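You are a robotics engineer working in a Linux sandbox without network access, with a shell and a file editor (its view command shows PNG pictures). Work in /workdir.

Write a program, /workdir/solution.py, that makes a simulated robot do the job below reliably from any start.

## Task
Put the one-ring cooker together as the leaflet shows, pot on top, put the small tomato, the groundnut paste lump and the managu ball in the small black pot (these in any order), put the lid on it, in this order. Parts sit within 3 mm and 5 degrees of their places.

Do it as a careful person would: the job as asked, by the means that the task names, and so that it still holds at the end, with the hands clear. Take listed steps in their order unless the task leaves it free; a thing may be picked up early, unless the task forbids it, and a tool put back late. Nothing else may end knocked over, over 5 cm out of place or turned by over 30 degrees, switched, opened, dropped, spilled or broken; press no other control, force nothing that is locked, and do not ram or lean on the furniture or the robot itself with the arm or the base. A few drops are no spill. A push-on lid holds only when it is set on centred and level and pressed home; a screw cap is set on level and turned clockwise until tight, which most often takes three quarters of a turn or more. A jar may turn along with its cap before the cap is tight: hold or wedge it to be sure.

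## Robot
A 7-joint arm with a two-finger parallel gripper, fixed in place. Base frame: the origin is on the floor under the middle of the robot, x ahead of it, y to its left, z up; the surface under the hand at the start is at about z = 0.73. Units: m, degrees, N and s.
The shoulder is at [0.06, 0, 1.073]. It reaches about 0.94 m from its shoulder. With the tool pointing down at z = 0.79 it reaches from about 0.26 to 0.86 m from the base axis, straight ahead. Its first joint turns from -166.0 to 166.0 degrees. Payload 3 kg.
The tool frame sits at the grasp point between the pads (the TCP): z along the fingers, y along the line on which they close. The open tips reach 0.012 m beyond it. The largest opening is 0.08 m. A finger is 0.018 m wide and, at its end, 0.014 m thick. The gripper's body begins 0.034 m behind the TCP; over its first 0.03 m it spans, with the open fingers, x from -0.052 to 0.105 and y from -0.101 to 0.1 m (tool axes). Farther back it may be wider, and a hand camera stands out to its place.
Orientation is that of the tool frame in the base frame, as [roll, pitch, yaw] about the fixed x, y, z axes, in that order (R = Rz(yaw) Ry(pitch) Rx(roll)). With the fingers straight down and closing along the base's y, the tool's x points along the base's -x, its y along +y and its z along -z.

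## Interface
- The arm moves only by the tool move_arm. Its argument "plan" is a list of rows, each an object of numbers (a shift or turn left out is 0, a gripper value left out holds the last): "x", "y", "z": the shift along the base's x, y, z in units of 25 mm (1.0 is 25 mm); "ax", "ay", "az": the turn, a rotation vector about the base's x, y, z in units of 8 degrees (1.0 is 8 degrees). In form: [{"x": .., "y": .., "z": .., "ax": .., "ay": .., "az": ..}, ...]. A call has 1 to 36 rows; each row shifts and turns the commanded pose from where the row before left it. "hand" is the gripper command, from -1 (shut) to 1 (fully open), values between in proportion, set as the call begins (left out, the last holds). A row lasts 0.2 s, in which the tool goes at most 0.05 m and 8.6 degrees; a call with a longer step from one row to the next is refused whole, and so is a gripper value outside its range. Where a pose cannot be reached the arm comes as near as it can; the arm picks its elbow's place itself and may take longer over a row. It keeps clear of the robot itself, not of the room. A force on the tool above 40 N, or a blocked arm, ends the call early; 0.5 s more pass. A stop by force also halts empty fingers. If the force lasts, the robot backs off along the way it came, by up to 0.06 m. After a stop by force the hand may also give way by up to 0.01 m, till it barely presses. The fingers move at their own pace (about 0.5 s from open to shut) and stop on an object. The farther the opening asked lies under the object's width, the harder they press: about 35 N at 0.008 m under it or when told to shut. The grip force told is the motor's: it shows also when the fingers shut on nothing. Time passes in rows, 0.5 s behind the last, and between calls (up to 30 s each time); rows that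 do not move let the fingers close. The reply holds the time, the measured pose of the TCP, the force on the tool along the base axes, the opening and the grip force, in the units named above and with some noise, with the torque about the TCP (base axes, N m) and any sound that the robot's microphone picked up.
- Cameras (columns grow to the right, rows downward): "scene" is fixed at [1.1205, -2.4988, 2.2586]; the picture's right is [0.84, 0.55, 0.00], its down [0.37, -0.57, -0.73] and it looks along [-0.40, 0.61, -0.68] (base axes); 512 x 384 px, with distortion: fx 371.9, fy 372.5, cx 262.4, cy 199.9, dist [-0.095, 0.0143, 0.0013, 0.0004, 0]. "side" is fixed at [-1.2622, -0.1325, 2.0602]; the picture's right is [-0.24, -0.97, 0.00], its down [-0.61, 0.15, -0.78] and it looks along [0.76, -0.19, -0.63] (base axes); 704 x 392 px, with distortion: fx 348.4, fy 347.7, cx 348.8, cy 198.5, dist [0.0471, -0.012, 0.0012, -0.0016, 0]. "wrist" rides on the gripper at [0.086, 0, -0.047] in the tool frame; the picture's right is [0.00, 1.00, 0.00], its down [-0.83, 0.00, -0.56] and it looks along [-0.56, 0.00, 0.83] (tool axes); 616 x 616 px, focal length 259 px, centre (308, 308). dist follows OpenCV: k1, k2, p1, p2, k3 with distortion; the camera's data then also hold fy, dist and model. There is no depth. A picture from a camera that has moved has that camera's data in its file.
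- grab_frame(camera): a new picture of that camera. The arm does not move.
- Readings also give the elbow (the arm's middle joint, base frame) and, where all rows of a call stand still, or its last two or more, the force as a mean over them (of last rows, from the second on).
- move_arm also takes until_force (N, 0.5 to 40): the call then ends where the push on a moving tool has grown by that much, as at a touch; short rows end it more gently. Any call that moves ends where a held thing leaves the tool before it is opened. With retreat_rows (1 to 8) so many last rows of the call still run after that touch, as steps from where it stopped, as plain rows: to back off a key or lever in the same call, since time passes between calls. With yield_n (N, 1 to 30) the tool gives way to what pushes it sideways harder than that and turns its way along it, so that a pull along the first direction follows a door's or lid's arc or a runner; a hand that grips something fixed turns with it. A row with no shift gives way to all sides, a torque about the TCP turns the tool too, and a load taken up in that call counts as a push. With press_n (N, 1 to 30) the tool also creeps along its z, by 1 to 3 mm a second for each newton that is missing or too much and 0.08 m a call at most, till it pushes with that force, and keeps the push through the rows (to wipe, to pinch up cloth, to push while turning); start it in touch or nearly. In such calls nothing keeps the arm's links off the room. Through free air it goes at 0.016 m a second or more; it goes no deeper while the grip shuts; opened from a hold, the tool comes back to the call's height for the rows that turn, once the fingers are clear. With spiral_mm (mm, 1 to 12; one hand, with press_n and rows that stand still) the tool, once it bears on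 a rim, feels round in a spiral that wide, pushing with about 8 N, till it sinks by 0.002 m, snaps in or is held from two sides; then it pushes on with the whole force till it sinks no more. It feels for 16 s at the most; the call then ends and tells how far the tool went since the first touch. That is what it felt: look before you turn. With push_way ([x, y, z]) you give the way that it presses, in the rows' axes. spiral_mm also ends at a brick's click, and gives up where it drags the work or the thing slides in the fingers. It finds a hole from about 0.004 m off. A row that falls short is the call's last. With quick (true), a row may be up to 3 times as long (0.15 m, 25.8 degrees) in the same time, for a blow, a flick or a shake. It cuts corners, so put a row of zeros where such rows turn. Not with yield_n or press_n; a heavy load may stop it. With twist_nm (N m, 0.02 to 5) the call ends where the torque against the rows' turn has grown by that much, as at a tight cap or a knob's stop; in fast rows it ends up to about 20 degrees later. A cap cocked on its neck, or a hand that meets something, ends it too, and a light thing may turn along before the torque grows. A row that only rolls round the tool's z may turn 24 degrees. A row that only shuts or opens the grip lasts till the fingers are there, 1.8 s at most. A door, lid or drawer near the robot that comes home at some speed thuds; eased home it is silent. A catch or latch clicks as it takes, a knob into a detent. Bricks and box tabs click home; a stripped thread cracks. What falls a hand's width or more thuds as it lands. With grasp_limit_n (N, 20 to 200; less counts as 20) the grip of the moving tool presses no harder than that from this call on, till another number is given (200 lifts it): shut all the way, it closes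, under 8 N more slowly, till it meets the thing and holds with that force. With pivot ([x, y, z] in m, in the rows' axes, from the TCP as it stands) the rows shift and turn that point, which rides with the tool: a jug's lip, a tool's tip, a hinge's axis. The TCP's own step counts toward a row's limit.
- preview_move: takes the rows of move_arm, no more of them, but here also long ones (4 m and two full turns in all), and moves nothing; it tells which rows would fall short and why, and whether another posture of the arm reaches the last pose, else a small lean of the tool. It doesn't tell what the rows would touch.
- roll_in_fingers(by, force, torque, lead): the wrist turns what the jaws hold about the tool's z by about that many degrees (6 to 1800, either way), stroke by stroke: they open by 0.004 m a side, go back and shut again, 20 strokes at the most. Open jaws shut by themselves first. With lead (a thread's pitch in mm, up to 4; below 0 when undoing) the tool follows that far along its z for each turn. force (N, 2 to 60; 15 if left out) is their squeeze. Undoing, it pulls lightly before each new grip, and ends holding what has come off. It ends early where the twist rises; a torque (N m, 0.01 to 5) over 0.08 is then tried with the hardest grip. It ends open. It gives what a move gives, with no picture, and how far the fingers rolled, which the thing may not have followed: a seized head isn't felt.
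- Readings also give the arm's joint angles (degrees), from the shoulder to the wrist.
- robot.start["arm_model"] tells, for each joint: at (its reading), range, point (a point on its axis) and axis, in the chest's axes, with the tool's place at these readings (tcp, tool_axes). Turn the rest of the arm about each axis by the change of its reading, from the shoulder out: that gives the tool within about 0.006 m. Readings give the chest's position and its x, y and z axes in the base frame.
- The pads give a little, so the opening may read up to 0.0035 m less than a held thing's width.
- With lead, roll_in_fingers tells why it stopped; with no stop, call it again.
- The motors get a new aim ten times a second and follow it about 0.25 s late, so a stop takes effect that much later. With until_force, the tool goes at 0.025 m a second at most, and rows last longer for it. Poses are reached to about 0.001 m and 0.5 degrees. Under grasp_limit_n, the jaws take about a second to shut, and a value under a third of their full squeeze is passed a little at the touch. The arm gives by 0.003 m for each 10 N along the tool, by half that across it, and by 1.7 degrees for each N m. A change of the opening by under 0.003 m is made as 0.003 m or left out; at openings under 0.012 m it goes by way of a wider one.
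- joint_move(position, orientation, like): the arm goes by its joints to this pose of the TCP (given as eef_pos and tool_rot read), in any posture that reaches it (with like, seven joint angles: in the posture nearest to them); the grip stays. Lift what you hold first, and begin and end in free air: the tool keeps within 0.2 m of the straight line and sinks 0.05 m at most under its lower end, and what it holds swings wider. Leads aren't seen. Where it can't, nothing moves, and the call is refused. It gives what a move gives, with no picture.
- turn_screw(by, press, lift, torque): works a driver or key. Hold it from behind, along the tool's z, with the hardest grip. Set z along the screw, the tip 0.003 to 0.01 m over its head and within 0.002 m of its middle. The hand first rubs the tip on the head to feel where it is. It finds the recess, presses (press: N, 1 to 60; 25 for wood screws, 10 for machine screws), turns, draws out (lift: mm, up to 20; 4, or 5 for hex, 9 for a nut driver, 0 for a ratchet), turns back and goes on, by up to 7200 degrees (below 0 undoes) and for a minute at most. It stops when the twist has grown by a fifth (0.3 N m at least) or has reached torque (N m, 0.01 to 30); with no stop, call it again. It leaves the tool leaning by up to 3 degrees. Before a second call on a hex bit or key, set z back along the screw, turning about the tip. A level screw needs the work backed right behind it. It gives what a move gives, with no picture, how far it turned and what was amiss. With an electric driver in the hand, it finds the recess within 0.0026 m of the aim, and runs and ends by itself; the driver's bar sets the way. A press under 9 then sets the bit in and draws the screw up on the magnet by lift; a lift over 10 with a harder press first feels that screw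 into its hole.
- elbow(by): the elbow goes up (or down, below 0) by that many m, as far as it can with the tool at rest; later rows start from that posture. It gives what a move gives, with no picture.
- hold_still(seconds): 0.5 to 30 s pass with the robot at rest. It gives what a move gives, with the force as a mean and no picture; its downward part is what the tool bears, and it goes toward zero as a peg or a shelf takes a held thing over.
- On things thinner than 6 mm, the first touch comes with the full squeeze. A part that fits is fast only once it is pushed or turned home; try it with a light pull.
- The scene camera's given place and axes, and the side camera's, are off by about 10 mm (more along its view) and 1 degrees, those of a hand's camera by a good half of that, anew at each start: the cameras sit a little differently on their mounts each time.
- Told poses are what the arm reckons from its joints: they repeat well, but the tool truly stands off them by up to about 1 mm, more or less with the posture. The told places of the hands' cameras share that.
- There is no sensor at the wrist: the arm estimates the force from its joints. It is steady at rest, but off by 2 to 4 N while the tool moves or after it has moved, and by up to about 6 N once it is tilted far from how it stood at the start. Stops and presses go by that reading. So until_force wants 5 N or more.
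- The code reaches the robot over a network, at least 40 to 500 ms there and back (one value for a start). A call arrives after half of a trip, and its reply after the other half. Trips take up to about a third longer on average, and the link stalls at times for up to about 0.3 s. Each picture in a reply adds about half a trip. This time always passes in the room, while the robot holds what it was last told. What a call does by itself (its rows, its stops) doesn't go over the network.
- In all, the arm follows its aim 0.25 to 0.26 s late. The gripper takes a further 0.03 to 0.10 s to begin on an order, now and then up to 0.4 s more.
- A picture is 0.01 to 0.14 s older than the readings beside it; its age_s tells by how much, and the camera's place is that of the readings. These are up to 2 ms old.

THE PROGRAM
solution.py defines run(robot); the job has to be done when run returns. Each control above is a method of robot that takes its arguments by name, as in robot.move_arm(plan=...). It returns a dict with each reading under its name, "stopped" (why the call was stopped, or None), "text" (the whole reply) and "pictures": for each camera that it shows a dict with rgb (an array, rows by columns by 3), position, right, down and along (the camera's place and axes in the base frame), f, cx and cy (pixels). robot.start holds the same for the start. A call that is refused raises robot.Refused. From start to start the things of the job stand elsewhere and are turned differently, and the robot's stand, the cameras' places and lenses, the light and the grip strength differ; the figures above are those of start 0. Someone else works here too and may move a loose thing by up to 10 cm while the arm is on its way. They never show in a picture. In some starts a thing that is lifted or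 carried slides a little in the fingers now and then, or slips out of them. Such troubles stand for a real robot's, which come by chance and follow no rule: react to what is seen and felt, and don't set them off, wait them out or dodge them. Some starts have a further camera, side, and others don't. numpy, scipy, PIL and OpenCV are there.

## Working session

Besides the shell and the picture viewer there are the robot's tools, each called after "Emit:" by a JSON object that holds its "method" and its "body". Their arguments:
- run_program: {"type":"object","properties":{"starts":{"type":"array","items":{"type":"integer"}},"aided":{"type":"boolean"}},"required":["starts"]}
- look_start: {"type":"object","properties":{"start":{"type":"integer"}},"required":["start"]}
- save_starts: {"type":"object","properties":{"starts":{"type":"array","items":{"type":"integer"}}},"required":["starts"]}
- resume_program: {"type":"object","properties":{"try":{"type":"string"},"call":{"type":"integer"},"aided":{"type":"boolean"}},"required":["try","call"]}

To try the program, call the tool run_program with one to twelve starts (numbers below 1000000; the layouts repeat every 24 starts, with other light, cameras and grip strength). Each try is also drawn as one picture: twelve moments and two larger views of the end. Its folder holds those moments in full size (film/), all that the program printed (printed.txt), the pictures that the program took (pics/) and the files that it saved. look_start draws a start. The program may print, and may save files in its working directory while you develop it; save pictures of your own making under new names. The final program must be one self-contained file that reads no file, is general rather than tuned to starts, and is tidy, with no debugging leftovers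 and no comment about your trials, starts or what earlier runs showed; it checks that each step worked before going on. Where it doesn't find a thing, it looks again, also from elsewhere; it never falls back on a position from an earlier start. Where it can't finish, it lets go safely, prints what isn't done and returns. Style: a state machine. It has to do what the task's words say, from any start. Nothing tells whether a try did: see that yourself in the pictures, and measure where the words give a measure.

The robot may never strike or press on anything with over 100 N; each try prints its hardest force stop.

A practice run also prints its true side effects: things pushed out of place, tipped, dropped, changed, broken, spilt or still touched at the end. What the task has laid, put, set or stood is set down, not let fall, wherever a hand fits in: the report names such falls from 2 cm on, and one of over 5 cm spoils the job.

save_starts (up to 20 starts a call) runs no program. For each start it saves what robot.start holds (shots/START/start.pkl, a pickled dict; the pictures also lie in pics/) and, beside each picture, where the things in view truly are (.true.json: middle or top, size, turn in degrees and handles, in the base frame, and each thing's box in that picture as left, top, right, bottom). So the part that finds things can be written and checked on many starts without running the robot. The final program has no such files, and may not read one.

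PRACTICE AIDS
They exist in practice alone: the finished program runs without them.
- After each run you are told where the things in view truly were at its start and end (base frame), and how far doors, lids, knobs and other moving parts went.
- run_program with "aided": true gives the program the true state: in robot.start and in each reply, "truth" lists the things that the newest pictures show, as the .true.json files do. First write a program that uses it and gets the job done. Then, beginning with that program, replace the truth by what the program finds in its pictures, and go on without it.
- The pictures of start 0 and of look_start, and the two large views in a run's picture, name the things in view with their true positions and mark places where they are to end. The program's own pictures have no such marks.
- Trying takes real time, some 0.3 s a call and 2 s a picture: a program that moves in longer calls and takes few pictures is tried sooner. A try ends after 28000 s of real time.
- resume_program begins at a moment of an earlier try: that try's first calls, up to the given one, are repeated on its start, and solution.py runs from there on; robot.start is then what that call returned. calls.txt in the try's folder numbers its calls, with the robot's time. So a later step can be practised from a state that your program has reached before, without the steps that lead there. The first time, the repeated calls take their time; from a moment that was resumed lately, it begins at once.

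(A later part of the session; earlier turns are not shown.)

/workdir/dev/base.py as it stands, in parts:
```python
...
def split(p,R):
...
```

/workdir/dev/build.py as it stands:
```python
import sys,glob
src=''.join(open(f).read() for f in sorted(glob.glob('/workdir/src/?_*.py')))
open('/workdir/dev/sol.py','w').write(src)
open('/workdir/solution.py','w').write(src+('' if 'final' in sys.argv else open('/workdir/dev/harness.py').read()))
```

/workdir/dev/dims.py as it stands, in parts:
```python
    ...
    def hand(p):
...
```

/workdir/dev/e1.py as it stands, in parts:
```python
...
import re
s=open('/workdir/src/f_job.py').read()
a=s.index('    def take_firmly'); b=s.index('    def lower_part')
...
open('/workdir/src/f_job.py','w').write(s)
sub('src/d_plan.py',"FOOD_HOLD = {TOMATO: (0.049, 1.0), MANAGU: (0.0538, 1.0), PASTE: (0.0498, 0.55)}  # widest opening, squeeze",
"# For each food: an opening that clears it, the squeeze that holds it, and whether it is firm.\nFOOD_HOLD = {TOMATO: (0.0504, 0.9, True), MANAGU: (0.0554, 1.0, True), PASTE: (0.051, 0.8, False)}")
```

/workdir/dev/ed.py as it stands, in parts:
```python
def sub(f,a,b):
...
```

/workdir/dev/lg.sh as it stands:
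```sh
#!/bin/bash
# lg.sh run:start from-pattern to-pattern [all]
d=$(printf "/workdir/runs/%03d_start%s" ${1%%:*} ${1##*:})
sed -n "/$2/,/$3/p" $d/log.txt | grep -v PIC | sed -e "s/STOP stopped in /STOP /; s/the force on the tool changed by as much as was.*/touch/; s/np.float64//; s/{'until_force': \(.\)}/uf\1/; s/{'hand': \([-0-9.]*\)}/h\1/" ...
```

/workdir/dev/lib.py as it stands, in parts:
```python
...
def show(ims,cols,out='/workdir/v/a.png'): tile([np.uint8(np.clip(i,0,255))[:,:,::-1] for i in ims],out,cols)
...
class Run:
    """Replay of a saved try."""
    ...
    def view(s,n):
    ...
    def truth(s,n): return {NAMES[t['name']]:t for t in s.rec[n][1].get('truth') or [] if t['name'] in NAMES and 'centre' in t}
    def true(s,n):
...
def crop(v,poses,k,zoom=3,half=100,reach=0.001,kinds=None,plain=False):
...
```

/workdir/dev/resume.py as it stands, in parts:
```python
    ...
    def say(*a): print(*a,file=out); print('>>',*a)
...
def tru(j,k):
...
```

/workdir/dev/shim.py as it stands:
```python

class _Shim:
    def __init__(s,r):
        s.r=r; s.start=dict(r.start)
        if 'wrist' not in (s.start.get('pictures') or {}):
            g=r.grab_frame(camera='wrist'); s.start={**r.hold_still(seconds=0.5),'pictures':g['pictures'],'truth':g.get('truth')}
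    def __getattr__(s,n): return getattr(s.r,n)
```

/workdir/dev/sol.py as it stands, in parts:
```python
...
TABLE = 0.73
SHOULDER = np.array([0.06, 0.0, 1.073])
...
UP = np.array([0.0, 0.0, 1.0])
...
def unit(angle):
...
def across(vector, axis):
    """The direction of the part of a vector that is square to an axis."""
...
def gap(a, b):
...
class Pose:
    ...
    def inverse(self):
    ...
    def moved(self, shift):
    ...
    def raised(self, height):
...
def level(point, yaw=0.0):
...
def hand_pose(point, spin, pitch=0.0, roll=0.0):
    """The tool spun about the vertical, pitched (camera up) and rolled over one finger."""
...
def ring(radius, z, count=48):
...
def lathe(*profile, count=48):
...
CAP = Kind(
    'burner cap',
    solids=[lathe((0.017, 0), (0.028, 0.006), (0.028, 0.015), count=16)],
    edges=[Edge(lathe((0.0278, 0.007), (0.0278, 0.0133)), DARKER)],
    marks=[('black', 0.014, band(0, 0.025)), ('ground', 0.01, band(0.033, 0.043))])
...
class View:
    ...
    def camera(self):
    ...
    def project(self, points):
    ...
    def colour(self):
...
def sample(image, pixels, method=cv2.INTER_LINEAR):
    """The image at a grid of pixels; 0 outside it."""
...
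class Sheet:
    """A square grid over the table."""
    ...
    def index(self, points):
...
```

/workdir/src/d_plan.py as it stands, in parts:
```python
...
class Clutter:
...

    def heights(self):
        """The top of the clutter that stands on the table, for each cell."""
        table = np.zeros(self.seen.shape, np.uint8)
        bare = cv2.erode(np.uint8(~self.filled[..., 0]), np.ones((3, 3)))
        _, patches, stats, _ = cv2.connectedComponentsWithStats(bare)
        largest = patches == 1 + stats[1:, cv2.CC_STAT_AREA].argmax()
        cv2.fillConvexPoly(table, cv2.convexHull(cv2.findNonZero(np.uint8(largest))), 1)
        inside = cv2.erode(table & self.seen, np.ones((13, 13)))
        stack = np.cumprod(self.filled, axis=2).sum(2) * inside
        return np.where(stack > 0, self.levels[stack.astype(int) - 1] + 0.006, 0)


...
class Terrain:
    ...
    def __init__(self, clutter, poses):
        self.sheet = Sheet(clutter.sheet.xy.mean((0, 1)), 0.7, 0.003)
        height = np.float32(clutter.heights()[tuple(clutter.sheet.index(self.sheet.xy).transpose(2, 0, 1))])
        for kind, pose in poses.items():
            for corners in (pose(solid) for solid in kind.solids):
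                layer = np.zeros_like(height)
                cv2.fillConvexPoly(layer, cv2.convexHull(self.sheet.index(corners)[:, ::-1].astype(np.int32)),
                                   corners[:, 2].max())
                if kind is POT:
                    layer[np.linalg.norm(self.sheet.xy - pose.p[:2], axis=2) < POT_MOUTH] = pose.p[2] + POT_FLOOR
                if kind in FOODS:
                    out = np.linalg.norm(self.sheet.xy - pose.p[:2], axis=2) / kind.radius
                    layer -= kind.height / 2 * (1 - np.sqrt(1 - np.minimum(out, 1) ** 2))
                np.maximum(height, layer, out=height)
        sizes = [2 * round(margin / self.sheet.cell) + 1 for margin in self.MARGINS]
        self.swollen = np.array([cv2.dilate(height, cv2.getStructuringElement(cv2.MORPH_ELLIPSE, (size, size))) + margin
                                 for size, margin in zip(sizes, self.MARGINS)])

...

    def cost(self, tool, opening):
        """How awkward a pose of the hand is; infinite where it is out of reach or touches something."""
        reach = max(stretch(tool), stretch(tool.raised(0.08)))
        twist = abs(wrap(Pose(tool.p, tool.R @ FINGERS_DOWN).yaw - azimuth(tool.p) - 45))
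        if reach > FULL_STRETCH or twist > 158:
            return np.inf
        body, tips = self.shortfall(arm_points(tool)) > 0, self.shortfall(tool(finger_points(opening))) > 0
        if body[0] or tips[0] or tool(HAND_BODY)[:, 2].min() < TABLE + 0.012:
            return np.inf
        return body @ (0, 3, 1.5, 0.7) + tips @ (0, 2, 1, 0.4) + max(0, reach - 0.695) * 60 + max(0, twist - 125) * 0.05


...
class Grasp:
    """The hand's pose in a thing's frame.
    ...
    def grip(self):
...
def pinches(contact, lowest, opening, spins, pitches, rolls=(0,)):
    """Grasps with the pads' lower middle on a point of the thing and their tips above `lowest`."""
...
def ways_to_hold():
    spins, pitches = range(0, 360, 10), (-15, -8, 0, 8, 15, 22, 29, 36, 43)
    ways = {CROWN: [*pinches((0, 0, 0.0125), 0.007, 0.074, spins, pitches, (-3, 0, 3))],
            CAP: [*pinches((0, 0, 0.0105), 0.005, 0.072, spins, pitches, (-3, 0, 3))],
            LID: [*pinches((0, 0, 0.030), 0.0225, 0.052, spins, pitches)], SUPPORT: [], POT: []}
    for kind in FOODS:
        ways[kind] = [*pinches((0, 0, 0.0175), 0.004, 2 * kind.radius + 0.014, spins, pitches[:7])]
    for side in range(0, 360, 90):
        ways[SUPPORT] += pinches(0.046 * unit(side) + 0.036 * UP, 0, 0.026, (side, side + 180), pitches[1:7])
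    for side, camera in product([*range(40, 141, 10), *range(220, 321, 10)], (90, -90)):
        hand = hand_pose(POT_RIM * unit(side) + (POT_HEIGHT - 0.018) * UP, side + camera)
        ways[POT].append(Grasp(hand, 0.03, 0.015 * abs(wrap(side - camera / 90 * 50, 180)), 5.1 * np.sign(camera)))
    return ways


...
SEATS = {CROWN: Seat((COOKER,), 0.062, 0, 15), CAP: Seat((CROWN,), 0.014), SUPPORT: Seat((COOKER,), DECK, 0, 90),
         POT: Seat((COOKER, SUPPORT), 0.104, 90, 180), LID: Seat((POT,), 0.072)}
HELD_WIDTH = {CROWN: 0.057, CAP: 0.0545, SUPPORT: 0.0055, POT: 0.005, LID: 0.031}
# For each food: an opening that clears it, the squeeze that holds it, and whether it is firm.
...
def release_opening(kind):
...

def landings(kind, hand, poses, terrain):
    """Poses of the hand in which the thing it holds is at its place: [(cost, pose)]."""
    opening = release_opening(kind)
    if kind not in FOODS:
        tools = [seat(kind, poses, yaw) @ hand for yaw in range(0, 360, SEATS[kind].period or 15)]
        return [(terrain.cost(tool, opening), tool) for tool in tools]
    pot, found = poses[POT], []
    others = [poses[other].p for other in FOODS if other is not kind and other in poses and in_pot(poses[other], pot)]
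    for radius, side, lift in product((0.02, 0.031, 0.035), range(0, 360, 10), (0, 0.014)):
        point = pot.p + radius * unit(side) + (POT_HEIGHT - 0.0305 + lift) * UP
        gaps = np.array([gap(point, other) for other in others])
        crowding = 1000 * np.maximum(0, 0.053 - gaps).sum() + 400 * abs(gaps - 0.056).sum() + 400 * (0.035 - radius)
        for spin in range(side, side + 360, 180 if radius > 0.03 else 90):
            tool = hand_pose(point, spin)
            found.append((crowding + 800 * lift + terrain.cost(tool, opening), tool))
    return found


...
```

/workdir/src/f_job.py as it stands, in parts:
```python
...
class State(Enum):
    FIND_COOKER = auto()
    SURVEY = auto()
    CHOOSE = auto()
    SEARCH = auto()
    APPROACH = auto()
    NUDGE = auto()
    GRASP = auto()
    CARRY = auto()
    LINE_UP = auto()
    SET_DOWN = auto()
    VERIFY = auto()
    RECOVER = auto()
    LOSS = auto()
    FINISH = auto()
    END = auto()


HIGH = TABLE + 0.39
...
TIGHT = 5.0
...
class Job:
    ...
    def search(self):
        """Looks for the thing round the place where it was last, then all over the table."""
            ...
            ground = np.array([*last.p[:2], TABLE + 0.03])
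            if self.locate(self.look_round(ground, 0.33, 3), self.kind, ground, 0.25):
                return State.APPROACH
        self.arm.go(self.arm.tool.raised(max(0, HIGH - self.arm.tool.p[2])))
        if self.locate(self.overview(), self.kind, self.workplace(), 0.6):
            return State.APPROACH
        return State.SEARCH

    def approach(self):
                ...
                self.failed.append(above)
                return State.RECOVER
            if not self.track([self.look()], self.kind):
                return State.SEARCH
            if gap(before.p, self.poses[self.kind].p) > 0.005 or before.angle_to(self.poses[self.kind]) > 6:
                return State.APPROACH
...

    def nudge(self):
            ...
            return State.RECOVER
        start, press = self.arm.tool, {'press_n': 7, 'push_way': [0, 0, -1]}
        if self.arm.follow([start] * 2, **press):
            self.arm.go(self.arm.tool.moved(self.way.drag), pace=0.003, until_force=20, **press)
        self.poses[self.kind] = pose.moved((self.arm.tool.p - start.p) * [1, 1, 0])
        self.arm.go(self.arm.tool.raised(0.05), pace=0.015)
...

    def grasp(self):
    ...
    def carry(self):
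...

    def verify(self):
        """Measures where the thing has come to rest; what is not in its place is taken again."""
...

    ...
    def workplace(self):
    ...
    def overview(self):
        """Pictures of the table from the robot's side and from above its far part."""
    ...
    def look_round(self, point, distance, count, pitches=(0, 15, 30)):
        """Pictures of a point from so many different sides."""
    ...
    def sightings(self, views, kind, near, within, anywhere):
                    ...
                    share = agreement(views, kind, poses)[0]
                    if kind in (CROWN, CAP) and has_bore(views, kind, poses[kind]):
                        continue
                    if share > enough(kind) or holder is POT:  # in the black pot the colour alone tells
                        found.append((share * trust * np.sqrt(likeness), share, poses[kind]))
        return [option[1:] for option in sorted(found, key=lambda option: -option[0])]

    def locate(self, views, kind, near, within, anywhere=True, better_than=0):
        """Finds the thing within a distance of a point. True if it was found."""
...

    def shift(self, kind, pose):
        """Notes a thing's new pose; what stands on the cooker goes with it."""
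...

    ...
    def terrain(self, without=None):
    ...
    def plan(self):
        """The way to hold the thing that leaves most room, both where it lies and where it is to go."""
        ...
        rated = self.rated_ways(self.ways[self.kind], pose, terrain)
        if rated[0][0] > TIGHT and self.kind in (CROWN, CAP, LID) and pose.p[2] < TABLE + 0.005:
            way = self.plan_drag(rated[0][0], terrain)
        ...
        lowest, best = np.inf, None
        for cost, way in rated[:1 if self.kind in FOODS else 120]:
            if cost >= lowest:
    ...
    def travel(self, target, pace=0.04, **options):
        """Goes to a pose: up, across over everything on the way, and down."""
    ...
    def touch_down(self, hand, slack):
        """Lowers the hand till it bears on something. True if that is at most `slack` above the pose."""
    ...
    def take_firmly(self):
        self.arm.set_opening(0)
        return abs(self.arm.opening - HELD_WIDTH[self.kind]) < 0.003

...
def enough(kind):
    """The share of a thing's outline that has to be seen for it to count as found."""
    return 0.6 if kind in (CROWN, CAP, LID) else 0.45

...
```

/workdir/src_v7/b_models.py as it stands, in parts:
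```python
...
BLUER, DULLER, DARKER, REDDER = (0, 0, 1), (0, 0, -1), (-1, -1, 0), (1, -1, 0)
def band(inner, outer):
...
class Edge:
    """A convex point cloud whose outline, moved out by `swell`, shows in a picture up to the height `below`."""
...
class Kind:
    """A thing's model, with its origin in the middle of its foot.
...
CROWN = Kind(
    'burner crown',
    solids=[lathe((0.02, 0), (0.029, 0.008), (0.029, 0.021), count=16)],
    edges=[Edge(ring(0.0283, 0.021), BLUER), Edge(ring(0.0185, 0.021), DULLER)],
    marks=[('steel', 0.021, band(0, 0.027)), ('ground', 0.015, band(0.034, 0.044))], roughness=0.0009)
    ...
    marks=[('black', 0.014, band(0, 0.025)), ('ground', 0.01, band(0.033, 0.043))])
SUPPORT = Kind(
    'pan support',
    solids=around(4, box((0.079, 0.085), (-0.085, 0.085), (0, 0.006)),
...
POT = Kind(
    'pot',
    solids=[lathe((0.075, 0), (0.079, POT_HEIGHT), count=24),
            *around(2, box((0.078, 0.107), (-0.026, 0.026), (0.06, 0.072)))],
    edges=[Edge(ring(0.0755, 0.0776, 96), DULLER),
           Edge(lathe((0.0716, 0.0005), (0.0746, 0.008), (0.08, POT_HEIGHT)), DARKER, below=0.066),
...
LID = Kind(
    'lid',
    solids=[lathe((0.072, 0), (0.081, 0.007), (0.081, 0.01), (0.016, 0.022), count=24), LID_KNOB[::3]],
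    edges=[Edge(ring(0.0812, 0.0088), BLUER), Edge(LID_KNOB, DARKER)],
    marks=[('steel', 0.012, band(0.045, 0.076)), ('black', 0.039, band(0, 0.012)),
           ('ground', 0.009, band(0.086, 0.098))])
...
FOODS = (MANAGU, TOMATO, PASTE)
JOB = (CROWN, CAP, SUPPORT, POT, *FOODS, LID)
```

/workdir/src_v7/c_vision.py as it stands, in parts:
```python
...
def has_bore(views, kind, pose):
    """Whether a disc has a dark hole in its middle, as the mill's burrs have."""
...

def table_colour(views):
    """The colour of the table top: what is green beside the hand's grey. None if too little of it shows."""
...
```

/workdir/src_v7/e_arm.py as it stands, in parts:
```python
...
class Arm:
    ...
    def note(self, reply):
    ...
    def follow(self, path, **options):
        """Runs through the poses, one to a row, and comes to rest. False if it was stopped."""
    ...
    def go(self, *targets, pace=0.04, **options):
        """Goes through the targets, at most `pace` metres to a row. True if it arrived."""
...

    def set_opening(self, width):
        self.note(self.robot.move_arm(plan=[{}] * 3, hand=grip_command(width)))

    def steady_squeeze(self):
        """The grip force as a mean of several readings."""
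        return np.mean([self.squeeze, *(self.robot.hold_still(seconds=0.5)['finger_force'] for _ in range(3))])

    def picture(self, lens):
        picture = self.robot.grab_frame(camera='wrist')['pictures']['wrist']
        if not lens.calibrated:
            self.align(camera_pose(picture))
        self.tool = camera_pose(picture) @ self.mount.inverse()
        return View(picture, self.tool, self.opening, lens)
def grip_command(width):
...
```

```bash
cd /workdir/dev; cat > t_a.py <<'E'
from lib import *
ims=[]
for name,ns in (('57:127',(47,49,59,66,68,74,83)),('27:116',(54,62,64,69,76)),('57:128',())):
    r=Run(name)
    if not ns: ns=[n for n in r.pics if CAP in r.truth(n) and n>14 and n<70][-3:]
    for n in ns:
        v=r.view(n); T=r.true(n)
        if CAP not in T:
            T={CAP:level([0.846,0.19,0.73]) if '127' in name else level([0.7784,0.3221,0.73])}
        d=np.linalg.norm(v.camera.p-T[CAP].p); half=int(np.clip(0.045*259/d,25,110))
        im=cv2.resize(crop(v,T,CAP,3,half,plain=True),(240,240)); im=255*(np.clip(im,0,255)/255)**0.6; cv2.putText(im,f'{name} {n}',(5,20),0,0.6,(255,255,255),2); ims.append(im)
show(ims,5)
E
python3 t_a.py | cut -c1-250
```

```text
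(no output)
```

View /workdir/v/a.png

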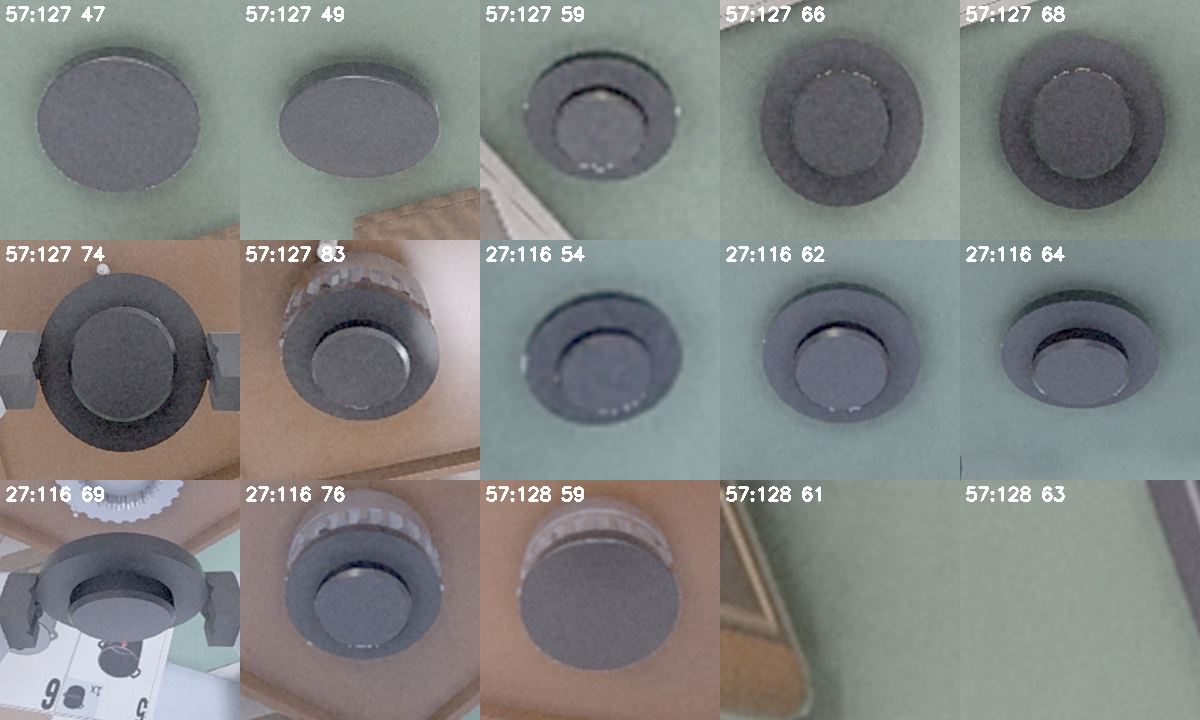

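```bash
cd /workdir/dev; cat > t_up.py <<'E'
from lib import *
import re
def relief(view,pose):
    patch=Sheet((0,0),0.022,0.001).xy.reshape(-1,2); patch=patch[np.hypot(*patch.T)<0.021]
    px=view.project(pose(np.c_[patch,np.full(len(patch),0.0135)]))[None]
    if sample(view.clear,px).min()<0.99: return None
    light=sample(view.colour[...,2],px)[0]; x,y=patch.T/0.02
    A=np.c_[np.ones(len(x)),x,y]
    res=light-A@np.linalg.lstsq(A,light,rcond=None)[0]
    ray=view.camera.p-pose.p
    return np.percentile(res,60)-np.percentile(res,5), np.linalg.norm(ray), ray[2]/np.linalg.norm(ray)
out=[]
for d in sorted(glob.glob('/workdir/runs/027_*')+glob.glob('/workdir/runs/057_*')):
    m=re.search(r'(\d+)_start(\d+)',d); name=f'{int(m[1])}:{m[2]}'; r=Run(name); ns=[]; on=False; n0=0
    for l in open(d+'/log.txt'):
        if l.startswith('== choose'): on='cap' in l
        m=re.match(r'  #(\d+) PIC',l)
        if m: ns.append(int(m[1]))
        m=re.search(r'(track burner cap|locate burner cap|held) True \[(.*?)\]',l)
        if m and on:
            p=level([float(x) for x in m[2].split(',')])
            for n in ns[-3:]:
                q=relief(r.view(n),p)
                if q: out.append((q[0],name,n,m[1][:5],q[1],q[2],p.p[2]))
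        if m or l.startswith('=='): ns=[]
out.sort(reverse=True)
for o in out[:34]: print('%.3f %s %d %s d%.2f cos%.2f z%.4f'%o)
print(len(out),np.percentile([o[0] for o in out],[10,50,75]))
E
python3 t_up.py
```

```text
1.231 27:116 64 track d0.14 cos0.72 z0.7251
0.968 27:116 69 held d0.12 cos0.53 z0.8552
0.666 27:116 62 track d0.19 cos0.85 z0.7250
0.654 57:127 74 held d0.12 cos0.98 z0.8562
0.646 27:116 78 track d0.18 cos0.84 z0.8076
0.642 27:116 76 track d0.18 cos0.84 z0.8076
0.605 57:127 83 track d0.17 cos0.85 z0.8060
0.530 27:108 59 track d0.16 cos0.87 z0.8060
0.498 57:127 59 locat d0.39 cos0.81 z0.7245
0.486 57:127 85 track d0.17 cos0.85 z0.8060
0.477 57:127 61 locat d0.39 cos0.82 z0.7245
0.468 57:127 68 track d0.16 cos0.99 z0.7245
0.452 27:116 54 locat d0.40 cos0.80 z0.7250
0.438 57:123 46 track d0.19 cos0.89 z0.7300
0.432 27:118 51 held d0.12 cos0.93 z0.8555
0.424 57:120 73 held d0.11 cos0.93 z0.8553
0.404 27:114 51 held d0.11 cos0.94 z0.8561
0.379 27:113 50 held d0.11 cos0.72 z0.8573
0.364 57:127 66 track d0.22 cos0.99 z0.7245
0.348 27:116 56 locat d0.35 cos0.91 z0.7250
0.347 57:130 92 track d0.15 cos0.85 z0.8060
0.336 57:127 63 locat d0.37 cos0.96 z0.7245
0.331 27:119 52 held d0.13 cos0.96 z0.8550
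0.321 57:130 84 held d0.10 cos0.92 z0.8558
0.315 57:130 82 held d0.10 cos0.92 z0.8554
0.296 27:114 58 track d0.15 cos0.86 z0.8060
0.294 57:125 54 held d0.11 cos0.95 z0.8555
0.285 57:122 54 held d0.12 cos0.95 z0.8568
0.268 27:118 60 track d0.16 cos0.84 z0.8060
0.263 27:116 59 locat d0.40 cos0.91 z0.7250
0.259 27:98 56 held d0.12 cos0.95 z0.8543
0.249 27:114 46 track d0.14 cos0.97 z0.7300
0.243 57:120 68 track d0.15 cos0.96 z0.7300
0.239 57:122 61 track d0.17 cos0.85 z0.8060
160 [0.04682011 0.07770342 0.18898848]
```

```bash
cd /workdir/dev; python3 - <<'E'
s=open('t_up.py').read()
a=s.index('def relief'); b=s.index('out=[]')
s=s[:a]+'''def relief(view,pose):
    px=view.project(pose(np.array([ring(r,0.02) for r in (0.012,0.015,0.0185,0.0215)])))
    if sample(view.clear,px).min()<0.99: return None
    a,b,c,d=sample(view.colour[...,2],px).mean(1)
    ray=view.camera.p-pose.p
    return (b-c)-1.17*max(0,a-b), np.linalg.norm(ray), ray[2]/np.linalg.norm(ray)
'''+s[b:]
s=s.replace("out[:34]","out[:24]")
open('t_up.py','w').write(s)
E
python3 t_up.py
```

```text
0.589 57:127 83 track d0.17 cos0.85 z0.8060
0.565 27:116 78 track d0.18 cos0.84 z0.8076
0.538 27:116 62 track d0.19 cos0.85 z0.7250
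0.511 27:116 76 track d0.18 cos0.84 z0.8076
0.468 57:127 85 track d0.17 cos0.85 z0.8060
0.422 57:127 68 track d0.16 cos0.99 z0.7245
0.411 27:116 64 track d0.14 cos0.72 z0.7251
0.367 57:127 61 locat d0.39 cos0.82 z0.7245
0.295 57:127 59 locat d0.39 cos0.81 z0.7245
0.286 27:116 54 locat d0.40 cos0.80 z0.7250
0.227 27:116 56 locat d0.35 cos0.91 z0.7250
0.224 57:127 66 track d0.22 cos0.99 z0.7245
0.211 27:116 59 locat d0.40 cos0.91 z0.7250
0.108 57:127 63 locat d0.37 cos0.96 z0.7245
0.025 57:124 48 locat d0.37 cos0.97 z0.7300
0.013 27:111 58 track d0.17 cos0.84 z0.8048
0.013 27:110 55 locat d0.17 cos0.99 z0.7300
0.011 57:120 82 track d0.16 cos0.84 z0.8060
0.011 57:128 43 track d0.18 cos0.84 z0.7300
0.009 57:121 66 track d0.16 cos0.85 z0.8060
0.009 27:114 58 track d0.15 cos0.86 z0.8060
0.009 57:131 48 track d0.19 cos0.88 z0.7300
0.008 27:115 80 track d0.16 cos0.84 z0.8049
0.008 57:129 50 track d0.13 cos0.78 z0.7300
135 [-0.07701216 -0.00617219  0.00321722]
```

```bash
cd /workdir/dev; cat > e2.py <<'E'
from ed import sub
sub('src/b_models.py',"SUPPORT = Kind(\n","""UPTURNED_CROWN = Kind(
    'upturned burner crown',
    solids=[lathe((0.029, 0), (0.029, 0.013), (0.02, 0.021), count=16)],
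    edges=[Edge(lathe((0.0283, 0.006), (0.0283, 0.013)), BLUER)],
    marks=[('steel', 0.015, band(0, 0.027)), ('ground', 0.01, band(0.034, 0.044))], roughness=0.0006)
UPTURNED_CAP = Kind(
    'upturned burner cap',
    solids=[lathe((0.028, 0), (0.028, 0.008), (0.017, 0.015), count=16)],
    edges=[Edge(lathe((0.0278, 0.0015), (0.0278, 0.0078)), DARKER)],
    marks=[('black', 0.008, band(0, 0.025)), ('ground', 0.005, band(0.033, 0.043))])
SUPPORT = Kind(
""")
sub('src/b_models.py',"JOB = (CROWN, CAP, SUPPORT, POT, *FOODS, LID)\n","""JOB = (CROWN, CAP, SUPPORT, POT, *FOODS, LID)
UPTURNED = (UPTURNED_CROWN, UPTURNED_CAP)
OTHER_SIDE = {CROWN: UPTURNED_CROWN, UPTURNED_CROWN: CROWN, CAP: UPTURNED_CAP, UPTURNED_CAP: CAP}
""")
sub('src/c_vision.py',"def table_colour(views):",'''def shows_spigot(views, kind, pose):
    """Whether the cap's spigot stands out of its upper face, as it does when the cap is upside down."""
    height, steps = 0.0145 if kind in UPTURNED else 0.02, []
    for view in views:
        pixels = view.project(pose(np.array([ring(radius, height) for radius in (0.012, 0.015, 0.0185)])))
        if sample(view.clear, pixels).min() > 0.99:
            inner, edge, outer = sample(view.colour[..., 2], pixels).mean(1)
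            steps.append(edge - outer - 1.17 * max(0, inner - edge))
    return bool(steps) and np.mean(steps) > 0.08


def table_colour(views):''')
sub('src/d_plan.py','''    def heights(self):
        """The top of the clutter that stands on the table, for each cell."""
        table''','''    def table(self):
        """Which cells lie well within the table's edges."""
        table''')
sub('src/d_plan.py','''        inside = cv2.erode(table & self.seen, np.ones((13, 13)))
        stack = np.cumprod(self.filled, axis=2).sum(2) * inside
''','''        return cv2.erode(table & self.seen, np.ones((13, 13)))

    def heights(self):
        """The top of the clutter that stands on the table, for each cell."""
        stack = np.cumprod(self.filled, axis=2).sum(2) * self.table()
''')
sub('src/d_plan.py','''        height = np.float32(clutter.heights()[tuple(clutter.sheet.index(self.sheet.xy).transpose(2, 0, 1))])
''','''        cells = tuple(clutter.sheet.index(self.sheet.xy).transpose(2, 0, 1))
        height = np.float32(clutter.heights()[cells])
''')
sub('src/d_plan.py','''        sizes = [2 * round''','''        self.bare = np.uint8(height == 0) & clutter.table()[cells]
        sizes = [2 * round''')
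sub('src/d_plan.py','''    def cost(self, tool, opening):''','''    def clearings(self, near):
        """The roomiest places of bare table that are handy to the arm and to a point: [(cost, point)]."""
        room = cv2.distanceTransform(self.bare, cv2.DIST_L2, 3)[::8, ::8] * self.sheet.cell
        points = [np.r_[xy, TABLE] for xy in self.sheet.xy[::8, ::8][room > 0.055]]
        costs = [60 * max(0, 0.09 - space) + 3 * gap(point, near) + 30 * max(0, abs(gap(point, SHOULDER) - 0.62) - 0.16)
                 for point, space in zip(points, room[room > 0.055])]
        return [(costs[k], points[k]) for k in np.argsort(costs)[:40]]

    def cost(self, tool, opening):''')
sub('src/d_plan.py','''    for side in range(0, 360, 90):
        ways[SUPPORT]''','''    for kind, middle in zip(UPTURNED, (0.0065, 0.004)):
        steep, flat = (pinches((0, 0, middle), 0.0015, 0.074, spins, each, (-3, 0, 3)) for each in ((43, 50), pitches[:7]))
        ways[kind] = [*steep, *(Grasp(way.hand, way.opening, way.cost + 8) for way in flat)]
    for side in range(0, 360, 90):
        ways[SUPPORT]''')
sub('src/d_plan.py',"HELD_WIDTH = {CROWN: 0.057, CAP: 0.0545, SUPPORT: 0.0055, POT: 0.005, LID: 0.031}","HELD_WIDTH = {CROWN: 0.057, UPTURNED_CROWN: 0.057, CAP: 0.0545, UPTURNED_CAP: 0.0545,\n              SUPPORT: 0.0055, POT: 0.005, LID: 0.031}")
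sub('src/d_plan.py','''def landings(kind, hand, poses, terrain):
    """Poses of the hand in which the thing it holds is at its place: [(cost, pose)]."""
    opening = release_opening(kind)
''','''def stands(kind, hand, near, terrain):
    """Poses of the hand that stand an upturned disc on its rim, with room ahead for it to topple: [(cost, pose)].

    If the hand holds it too upright for that, they lay it down where it can be taken better.
    """
    steep, found = hand.tilt < 142, []
    for (cost, point), spin in product(terrain.clearings(near), range(0, 360, 20)):
        disc = level(point, spin)
        if steep:
            tool = hand_pose(point + 0.035 * unit(spin), spin, -30)
            disc = tool @ hand.inverse()
        tool = (disc @ hand).raised(TABLE - disc(kind.points)[:, 2].min())
        found.append((cost + terrain.cost(tool.raised(0.006), release_opening(kind)), tool))
    return found


def landings(kind, hand, poses, terrain):
    """Poses of the hand in which the thing it holds is at its place: [(cost, pose)]."""
    opening = release_opening(kind)
    if kind in UPTURNED:
        return stands(kind, hand, poses[kind].p, terrain)
''')
sub('src/e_arm.py','''    def set_opening(self, width):
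        self.note(self.robot.move_arm(plan=[{}] * 3, hand=grip_command(width)))
''','''    def set_opening(self, width):
        self.note(self.robot.move_arm(plan=[{}] * 3, hand=grip_command(width)))

    def shut(self, force):
        self.note(self.robot.move_arm(plan=[{}] * 8, hand=-1.0, grasp_limit_n=force))

    def drag(self, shift):
        """Moves sideways while bearing down lightly."""
        press = {'press_n': 7.5, 'push_way': [0, 0, -1]}
        if self.follow([self.tool] * 2, **press):
            self.go(self.tool.moved(shift), pace=0.0025, until_force=20, **press)
''')
f='src/f_job.py'
sub(f,"    VERIFY = auto()\n","    TURN_OVER = auto()\n    VERIFY = auto()\n")
sub(f,'''        start, press = self.arm.tool, {'press_n': 7, 'push_way': [0, 0, -1]}
        if self.arm.follow([start] * 2, **press):
            self.arm.go(self.arm.tool.moved(self.way.drag), pace=0.003, until_force=20, **press)
''','''        start = self.arm.tool
        self.arm.drag(self.way.drag)
''')
sub(f,'''            return State.RECOVER
        return State.LINE_UP
''','''            return State.RECOVER
        self.goal = landing
        return State.TURN_OVER if self.kind in UPTURNED else State.LINE_UP
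''')
sub(f,'''    def verify(self):''','''    def turn_over(self):
        """Puts an upturned disc down; on its rim it is rolled past upright, so that it topples the right way up."""
        if not self.touch_down(self.goal, 0.012):
            self.failed.append(self.goal)
            return State.RECOVER
        disc, ahead = self.arm.tool @ self.grip, across(self.arm.tool.R[:, 0], UP)
        if disc.tilt > 45:
            self.arm.drag((0.012 + 0.0285 * disc.R[2, 2]) * ahead)
        self.poses[self.kind], self.grip = disc, None
        self.arm.set_opening(release_opening(self.kind))
        self.arm.go(self.arm.tool.raised(0.08), pace=0.01)
        return State.SEARCH

    def verify(self):''')
sub(f,'''            if self.locate(self.look_round(ground, 0.33, 3), self.kind, ground, 0.25):
                return State.APPROACH
        self.arm.go(self.arm.tool.raised(max(0, HIGH - self.arm.tool.p[2])))
        if self.locate(self.overview(), self.kind, self.workplace(), 0.6):
            return State.APPROACH
        return State.SEARCH
''','''            if self.locate_either_side(self.look_round(ground, 0.33, 3), ground, 0.25):
                return State.APPROACH
        self.arm.go(self.arm.tool.raised(max(0, HIGH - self.arm.tool.p[2])))
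        return State.APPROACH if self.locate_either_side(self.overview(), self.workplace(), 0.6) else State.SEARCH
''')
sub(f,'''    def shift(self, kind, pose):''','''    def locate_either_side(self, views, near, within):
        """Finds the thing being worked on, whichever way up it lies. True if it was found."""
        sides = [kind for kind in (self.kind, OTHER_SIDE.get(self.kind)) if kind]
        for kind in sorted(sides, key=lambda side: side in UPTURNED):
            if self.locate(views, kind, near, within):
                self.kind = kind
                return True
        return False

    def shift(self, kind, pose):''')
sub(f,'''                    if kind in (CROWN, CAP) and has_bore(views, kind, poses[kind]):
                        continue
''','''                    if kind in (CROWN, CAP) and has_bore(views, kind, poses[kind]):
                        continue
                    if kind in (CAP, UPTURNED_CAP) and shows_spigot(views, kind, poses[kind]) != (kind in UPTURNED):
                        continue
''')
sub(f,"if rated[0][0] > TIGHT and self.kind in (CROWN, CAP, LID) and","if rated[0][0] > TIGHT and self.kind in (*OTHER_SIDE, LID) and")
sub(f,"rated[:1 if self.kind in FOODS else 120]","rated[:120 if self.kind in SEATS else 1]")
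sub(f,'''        self.arm.set_opening(0)
        return abs''','''        self.arm.shut(20 if self.kind in UPTURNED else 100)  # a disc has to swivel between the pads as it is turned over
        return abs''')
sub(f,"return 0.6 if kind in (CROWN, CAP, LID) else 0.45","return 0.6 if kind in (*OTHER_SIDE, LID) else 0.45")
E
python3 e2.py; cat > p_flip2.py <<'E'
def upturn(j,kind,mid,say):
    """flips an upright disc by the turn-over move"""
    over=OTHER_SIDE[kind]; p=j.poses.pop(kind); j.kind=over; j.poses[over]=p
    keep=j.ways[over]; j.ways[over]=[*pinches((0,0,mid),0.005,0.074,range(0,360,10),(50,))]
    j.way=j.plan(); j.travel((p@j.way.hand).raised(0.04),hand=grip_command(0.074))
    say(j.grasp(),j.arm.opening,j.arm.squeeze); j.grip=j.grip@Pose(np.array([0,0,mid-(0.0065 if kind is CROWN else 0.004)]))
    say(j.carry(),j.turn_over(),tru(j,kind)); j.ways[over]=keep
def probe(j,say):
    upturn(j,CROWN,0.0145,say)
    c=j.poses[UPTURNED_CROWN].p; j.look_round(np.r_[c[:2],0.76],0.33,3); j.look_round(np.r_[c[:2],0.74],0.17,3); say(tru(j,CROWN))
E
grep -n "survey" ../runs/057_start128/log.txt; grep -B3 "== survey" ../runs/057_start128/log.txt | cut -c1-80;  grep -n "^  #" ../runs/057_start128/log.txt | sed -n 17,22p | cut -c1-60; python3 resume.py 57:128 0 p_flip2.py
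```

```text
29:== survey  -> CHOOSE cpu10.1
   locate tomato True [0.4775, 0.3366, 0.738] y-0.0 t0.0 0.91/206 c0.85 err[1.5,
   locate groundnut paste True [0.3855, 0.2055, 0.738] y0.0 t0.0 0.94/181 c0.79 
   locate lid True [0.8039, 0.3636, 0.73] y0.0 t0.0 0.99/519 c0.91 err[0.9, -0.4
== survey  -> CHOOSE cpu10.1
18:  #17 PIC
19:  #18 37.4s n27  [0.5727, 0.5519, 0.9484] s-84 p-0.2 r0.1
20:  #19 PIC
43:  #20 53.9s n26 {'hand': 0.85} [0.3839, 0.754, 0.8511] s4
44:  #21 PIC
46:  #22 56.1s n6 {'hand': 0.85} [0.3832, 0.7562, 0.7914] s4
```

Emit:
{"method": "resume_program", "body": {"try": "057_start128", "call": 19, "aided": true}}

```text
start 128: the program ran to its end; ended at 59 s after 7 calls; force stops 0; side effects: none; picture: runs/064_start128/film.png
truly, at the start (base frame, m): burner crown middle [0.383, 0.757, 0.74], turned 158.0 degrees; little burner cap middle [0.473, 0.647, 0.737], turned -114.0 degrees; square pan support middle [0.325, 0.448, 0.753], turned -41.0 degrees; small black pot middle [0.578, 0.138, 0.769], turned -38.0 degrees; small tomato middle [0.476, 0.337, 0.757], turned -15.0 degrees; pot top [0.578, 0.138, 0.734], turned -38.0 degrees; groundnut paste lump middle [0.384, 0.206, 0.755], turned -125.0 degrees; managu ball middle [0.431, 0.273, 0.758], turned -125.0 degrees; steel pot lid middle [0.803, 0.364, 0.75], turned -137.0 degrees; prep board middle [0.43, 0.272, 0.734], turned -125.0 degrees; one-ring cooker middle [0.614, 0.515, 0.769], turned -45.0 degrees
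truly, at the end (base frame, m): burner crown middle [0.404, 0.777, 0.74], turned 153.0 degrees; little burner cap middle [0.473, 0.647, 0.737], turned -114.0 degrees; square pan support middle [0.325, 0.448, 0.753], turned -41.0 degrees; small black pot middle [0.578, 0.138, 0.769], turned -38.0 degrees; small tomato middle [0.476, 0.337, 0.757], turned -15.0 degrees; groundnut paste lump middle [0.384, 0.206, 0.755], turned -125.0 degrees; managu ball middle [0.431, 0.273, 0.758], turned -125.0 degrees; steel pot lid middle [0.803, 0.364, 0.75], turned -137.0 degrees; spindle cap middle [0.317, 0.786, 0.74], turned -45.0 degrees; crank grip middle [0.258, 0.739, 0.758], turned -45.0 degrees; mill thumb nut middle [0.271, 0.832, 0.739], turned -45.0 degrees; spindle holder middle [0.336, 0.909, 0.752], turned -45.0 degrees; mill spindle middle [0.336, 0.909, 0.829], turned -45.0 degrees; spacer collar middle [0.212, 0.785, 0.745], turned -45.0 degrees; mill thumb nut middle [0.223, 0.88, 0.739], turned -45.0 degrees; upper burr middle [0.177, 0.693, 0.74], turned -45.0 degrees
State.RECOVER 0.0 24.0
Traceback (most recent call last):
  File "solution.py", line 1688, in run
    try: probe(j,say)
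         ~~~~~^^^^^^^
  File "solution.py", line 1702, in probe
    upturn(j,CROWN,0.0145,say)
    ~~~~~~^^^^^^^^^^^^^^^^^^^^
  File "solution.py", line 1699, in upturn
    say(j.grasp(),j.arm.opening,j.arm.squeeze); j.grip=j.grip@Pose(np.array([0,0,mid-(0.0065 if kind is CROWN else 0.004)]))
                                                       ~~~~~~^~~~~~~~~~~~~~~~~~~~~~~~~~~~~~~~~~~~~~~~~~~~~~~~~~~~~~~~~~~~~~~
TypeError: unsupported operand type(s) for @: 'NoneType' and 'Pose'
```

```bash
cd /workdir/dev; cut -c1-190 ../runs/064_start128/log.txt | head -12
```

```text
   plan ([66.901, 0.83, 0.765, 132.0, -15.0, 7.0], 0.94, array([-0.045     , -0.07794229,  0.        ])) cpu0.8
  #1 45.8s n29 {'hand': 0.85} [0.3856, 0.7626, 0.8329] s65 p-14.7 r6.9 w0.0739 g0.0 F[-0.1, -2.1, 0.6]    
  #2 46.7s n0 {'by': 0.2} [0.3856, 0.7626, 0.833] s65 p-14.7 r6.9 w0.0739 g0.1 F[0.0, -2.2, 0.6]   el14 
  #3 48.0s n3  [0.3846, 0.7628, 0.8053] s65 p-15.3 r7.1 w0.0739 g0.1 F[-0.4, -1.6, 0.4]    
  #4 51.3s n13 {'until_force': 8} [0.3855, 0.7637, 0.7649] s65 p-14.7 r6.8 w0.0739 g0.1 F[-0.2, -1.3, 0.3]    
  #5 52.5s n3  [0.385, 0.763, 0.7658] s65 p-14.7 r6.8 w0.0739 g0.0 F[-0.8, -2.7, 1.0]    
  #6 57.8s n8 {'hand': -1.0, 'grasp_limit_n': 20} [0.3847, 0.7629, 0.7657] s65 p-14.7 r7.0 w0.0 g24.2 F[-0.6, -1.6, 0.6]    
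  #7 59.1s n3 {'hand': -1.0} [0.3847, 0.7629, 0.7657] s65 p-14.7 r7.0 w0.0 g24.0 F[-0.6, -1.6, 0.6]    
== grasp upturned burner crown -> RECOVER cpu0.0
>> State.RECOVER 0.0 24.0
```

```bash
cd /workdir/dev; cat > p_flip2.py <<'E'
def steps(j,state,until):
    for _ in range(60):
        name=state.name.lower(); state=getattr(j,name)()
        if name in until or state is State.FINISH: return state
def upturn(j,kind,mid,say):
    """flips an upright disc by the turn-over move"""
    global UPTURNED
    keep=UPTURNED,j.ways[kind]; UPTURNED=(kind,); j.kind=kind; j.ways[kind]=[*pinches((0,0,mid),0.005,0.074,range(0,360,10),(43,50),(-3,0,3))]
    s=steps(j,State.APPROACH,('turn_over',)); UPTURNED,j.ways[kind]=keep; say(s,tru(j,kind))
def probe(j,say):
    upturn(j,CROWN,0.0145,say)
    c=j.poses[CROWN].p; j.look_round(np.r_[c[:2],0.76],0.33,3); j.look_round(np.r_[c[:2],0.74],0.17,3); say(tru(j,CROWN))
E
python3 resume.py 57:128 0 p_flip2.py
```

```text
(no output)
```

Emit:
{"method": "resume_program", "body": {"try": "057_start128", "call": 19, "aided": true}}

```text
start 128: the program ran to its end; ended at 132 s after 42 calls; force stops 0; side effects: none; picture: runs/065_start128/film.png
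truly, at the start (base frame, m): burner crown middle [0.383, 0.757, 0.74], turned 158.0 degrees; little burner cap middle [0.473, 0.647, 0.737], turned -114.0 degrees; square pan support middle [0.325, 0.448, 0.753], turned -41.0 degrees; small black pot middle [0.578, 0.138, 0.769], turned -38.0 degrees; small tomato middle [0.476, 0.337, 0.757], turned -15.0 degrees; pot top [0.578, 0.138, 0.734], turned -38.0 degrees; groundnut paste lump middle [0.384, 0.206, 0.755], turned -125.0 degrees; managu ball middle [0.431, 0.273, 0.758], turned -125.0 degrees; steel pot lid middle [0.803, 0.364, 0.75], turned -137.0 degrees; prep board middle [0.43, 0.272, 0.734], turned -125.0 degrees; one-ring cooker middle [0.614, 0.515, 0.769], turned -45.0 degrees
truly, at the end (base frame, m): burner crown middle [0.281, 0.687, 0.74], turned 175.0 degrees; little burner cap middle [0.473, 0.647, 0.737], turned -114.0 degrees; square pan support middle [0.325, 0.448, 0.753], turned -41.0 degrees; small black pot middle [0.578, 0.138, 0.769], turned -38.0 degrees; small tomato middle [0.476, 0.337, 0.757], turned -15.0 degrees; groundnut paste lump middle [0.384, 0.206, 0.755], turned -125.0 degrees; managu ball middle [0.431, 0.273, 0.758], turned -125.0 degrees; steel pot lid middle [0.803, 0.364, 0.75], turned -137.0 degrees; crank grip middle [0.258, 0.739, 0.758], turned -45.0 degrees; upper burr middle [0.177, 0.693, 0.74], turned -45.0 degrees; spacer collar middle [0.212, 0.785, 0.745], turned -45.0 degrees; spindle cap middle [0.317, 0.786, 0.74], turned -45.0 degrees; mill thumb nut middle [0.271, 0.832, 0.739], turned -45.0 degrees; lower burr middle [0.113, 0.757, 0.737], turned -45.0 degrees; feed worm middle [0.168, 0.829, 0.747], turned -45.0 degrees; mill thumb nut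 middle [0.223, 0.88, 0.739], turned -45.0 degrees
State.SEARCH ([0.281, 0.687, 0.74], 0)
([0.281, 0.687, 0.74], 0)
```

```bash
cd /workdir/dev; ./lg.sh 65:128 "plan" "xxx" all | tail -42 | cut -c1-150
```

```text
  #4 48.0s n6 h-1.0 [0.38, 0.755, 0.7985] s-19 p-15.1 r-0.1 w0.0 g31.5 F[1.6, -1.4, 0.9]    
   track burner crown True [0.3834, 0.757, 0.73] y0.0 t0.0 0.96/105 c0.83 err[0.4, -0.0, 0.5] dy7.0 tt0
== approach burner crown -> NUDGE cpu1.7
  #6 50.7s n8 {'until_force': 12} [0.3804, 0.7557, 0.7702] s-19 p-15.1 r-0.1 w0.0 g30.9 F[0.0, -1.8, 0.7]    
  #7 52.0s n3  [0.3811, 0.7542, 0.7701] s-19 p-15.1 r-0.1 w0.0 g31.2 F[-0.2, -1.7, 1.8]    
  #8 55.9s n23 uf5 [0.3808, 0.7546, 0.7571] s-19 p-15.1 r-0.1 w0.0 g31.4 F[0.9, -2.2, 1.8] STOP row 16: touch
  #9 57.3s n4 {'press_n': 7.5} [0.3811, 0.7554, 0.7571] s-19 p-15.2 r-0.1 w0.0 g31.7 F[-0.1, -4.0, 7.8]    
  #10 63.4s n27 {'until_force': 20, 'press_n': 7.5} [0.4102, 0.7037, 0.757] s-15 p-15.4 r-0.2 w0.0 g31.3 F[-1.2, 1.0, 7.5]    
  #11 65.4s n7  [0.411, 0.7018, 0.8018] s-15 p-15.1 r-0.1 w0.0 g31.3 F[1.2, -0.5, 0.7]    
== nudge burner crown -> APPROACH cpu0.0
   plan ([63.688, 0.788, 0.75, 170.0, 43.0, 0.0], 0.7, None) cpu0.5
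  #12 72.9s n28 h0.85 [0.4088, 0.7064, 0.8499] s106 p43.4 r0.2 w0.0739 g0.0 F[0.8, -0.3, 1.5]    
   track burner crown True [0.4139, 0.705, 0.73] y0.0 t0.0 0.99/154 c0.88 err[0.9, -1.0, 0.5] dy7.0 tt0
  #14 75.2s n6 h0.85 [0.409, 0.7063, 0.7901] s106 p42.7 r-0.1 w0.0739 g0.2 F[1.5, 0.4, 1.0]    
   locate cooker False
   track burner crown True [0.4134, 0.705, 0.73] y0.0 t0.0 0.89/156 c0.83 err[0.4, -1.0, 0.5] dy7.0 tt0
== approach burner crown -> GRASP cpu1.3
  #16 79.1s n13 uf8 [0.4083, 0.7061, 0.7502] s106 p42.8 r0.2 w0.0739 g0.1 F[0.9, -0.7, 0.9]    
  #17 80.3s n3  [0.409, 0.7055, 0.7503] s106 p42.8 r0.2 w0.0739 g0.1 F[0.5, 0.0, 1.5]    
  #18 83.4s n8 {'hand': -1.0, 'grasp_limit_n': 20} [0.409, 0.7055, 0.7502] s106 p42.8 r0.2 w0.0569 g20.2 F[0.5, 0.0, 1.5]    
== grasp burner crown -> CARRY cpu0.0
  #19 85.5s n7  [0.4095, 0.7053, 0.7704] s106 p42.8 r0.2 w0.0569 g19.8 F[1.9, -0.4, 0.7]    
  #20 89.8s n16  [0.3148, 0.6825, 0.8136] s111 p-29.8 r-0.1 w0.0569 g20.1 F[-2.7, -1.3, -0.6]   el27 
  #21 91.0s n0 {'by': 0.2} [0.3149, 0.6825, 0.8138] s111 p-29.7 r-0.1 w0.0569 g20.1 F[-1.3, -1.5, 0.5]   el18 
== carry burner crown -> TURN_OVER cpu0.6
  #22 93.7s n10 {'until_force': 12} [0.3151, 0.6815, 0.7759] s110 p-30.2 r0.2 w0.0569 g19.9 F[-1.2, -0.7, -0.7]    
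  #23 97.4s n23 uf5 [0.3148, 0.6812, 0.7642] s110 p-30.2 r0.2 w0.0569 g19.9 F[-1.1, -0.8, 1.0] STOP row 15: touch
  #24 98.8s n4 {'press_n': 7.5} [0.3153, 0.6824, 0.7645] s110 p-30.2 r0.3 w0.0569 g19.8 F[-2.8, -3.6, 7.8]    
  #25 101.7s n11 {'until_force': 20, 'press_n': 7.5} [0.3342, 0.6826, 0.7645] s112 p-30.4 r0.5 w0.0569 g19.5 F[-4.9, -0.8, 7.1]    
  #26 103.4s n3 h0.8 [0.3343, 0.6823, 0.7645] s112 p-30.4 r0.5 w0.0718 g0.0 F[-2.8, -0.4, 0.3]    
  #27 106.2s n11  [0.3355, 0.6814, 0.8409] s112 p-30.3 r-0.3 w0.0718 g0.1 F[-1.9, -0.6, 0.6]    
== turn_over burner crown -> SEARCH cpu0.0
>> State.SEARCH ([0.281, 0.687, 0.74], 0)
  #29 109.2s n9  [0.3948, 0.674, 0.9866] s112 p-0.3 r0.0 w0.0718 g0.1 F[0.2, -1.9, -0.6]    
  #31 113.3s n15  [0.3145, 0.5837, 0.9864] s34 p-0.1 r0.2 w0.0718 g0.1 F[-0.4, -0.9, -1.0]    
  #33 117.5s n15  [0.2054, 0.6385, 0.9862] s-51 p-0.1 r0.0 w0.0718 g0.0 F[-0.7, -1.0, -0.3]    
  #35 120.6s n9  [0.2909, 0.6738, 0.8337] s-16 p0.3 r-0.4 w0.0718 g0.1 F[-0.6, -0.9, 0.0]    
   locate cooker False
  #37 125.0s n15  [0.3028, 0.6746, 0.8346] s61 p-0.3 r-0.1 w0.0718 g0.0 F[0.2, -2.4, -0.1]    
  #39 130.2s n20  [0.2671, 0.6564, 0.8325] s148 p29.8 r0.1 w0.0718 g0.1 F[1.8, -0.9, 0.6]    
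  #40 131.5s n3  [0.2679, 0.6569, 0.8261] s148 p29.8 r0.1 w0.0718 g0.0 F[0.5, -2.0, 1.9]    
>> ([0.281, 0.687, 0.74], 0)
```

```bash
cd /workdir/dev; cat > e3.py <<'E'
from ed import sub
sub('src/e_arm.py','''    def drag(self, shift):
        """Moves sideways while bearing down lightly."""
        press = {'press_n': 7.5, 'push_way': [0, 0, -1]}''','''    def drag(self, shift, force):
        """Moves sideways while bearing down with a force."""
        press = {'press_n': force, 'push_way': [0, 0, -1]}''')
sub('src/f_job.py',"self.arm.drag(self.way.drag)","self.arm.drag(self.way.drag, 7)")
sub('src/f_job.py',"self.arm.drag((0.012 + 0.0285 * disc.R[2, 2]) * ahead)","self.arm.drag((0.016 + 0.0285 * disc.R[2, 2]) * ahead, 15)")
E
python3 e3.py; python3 resume.py 57:128 0 p_flip2.py
```

```text
(no output)
```

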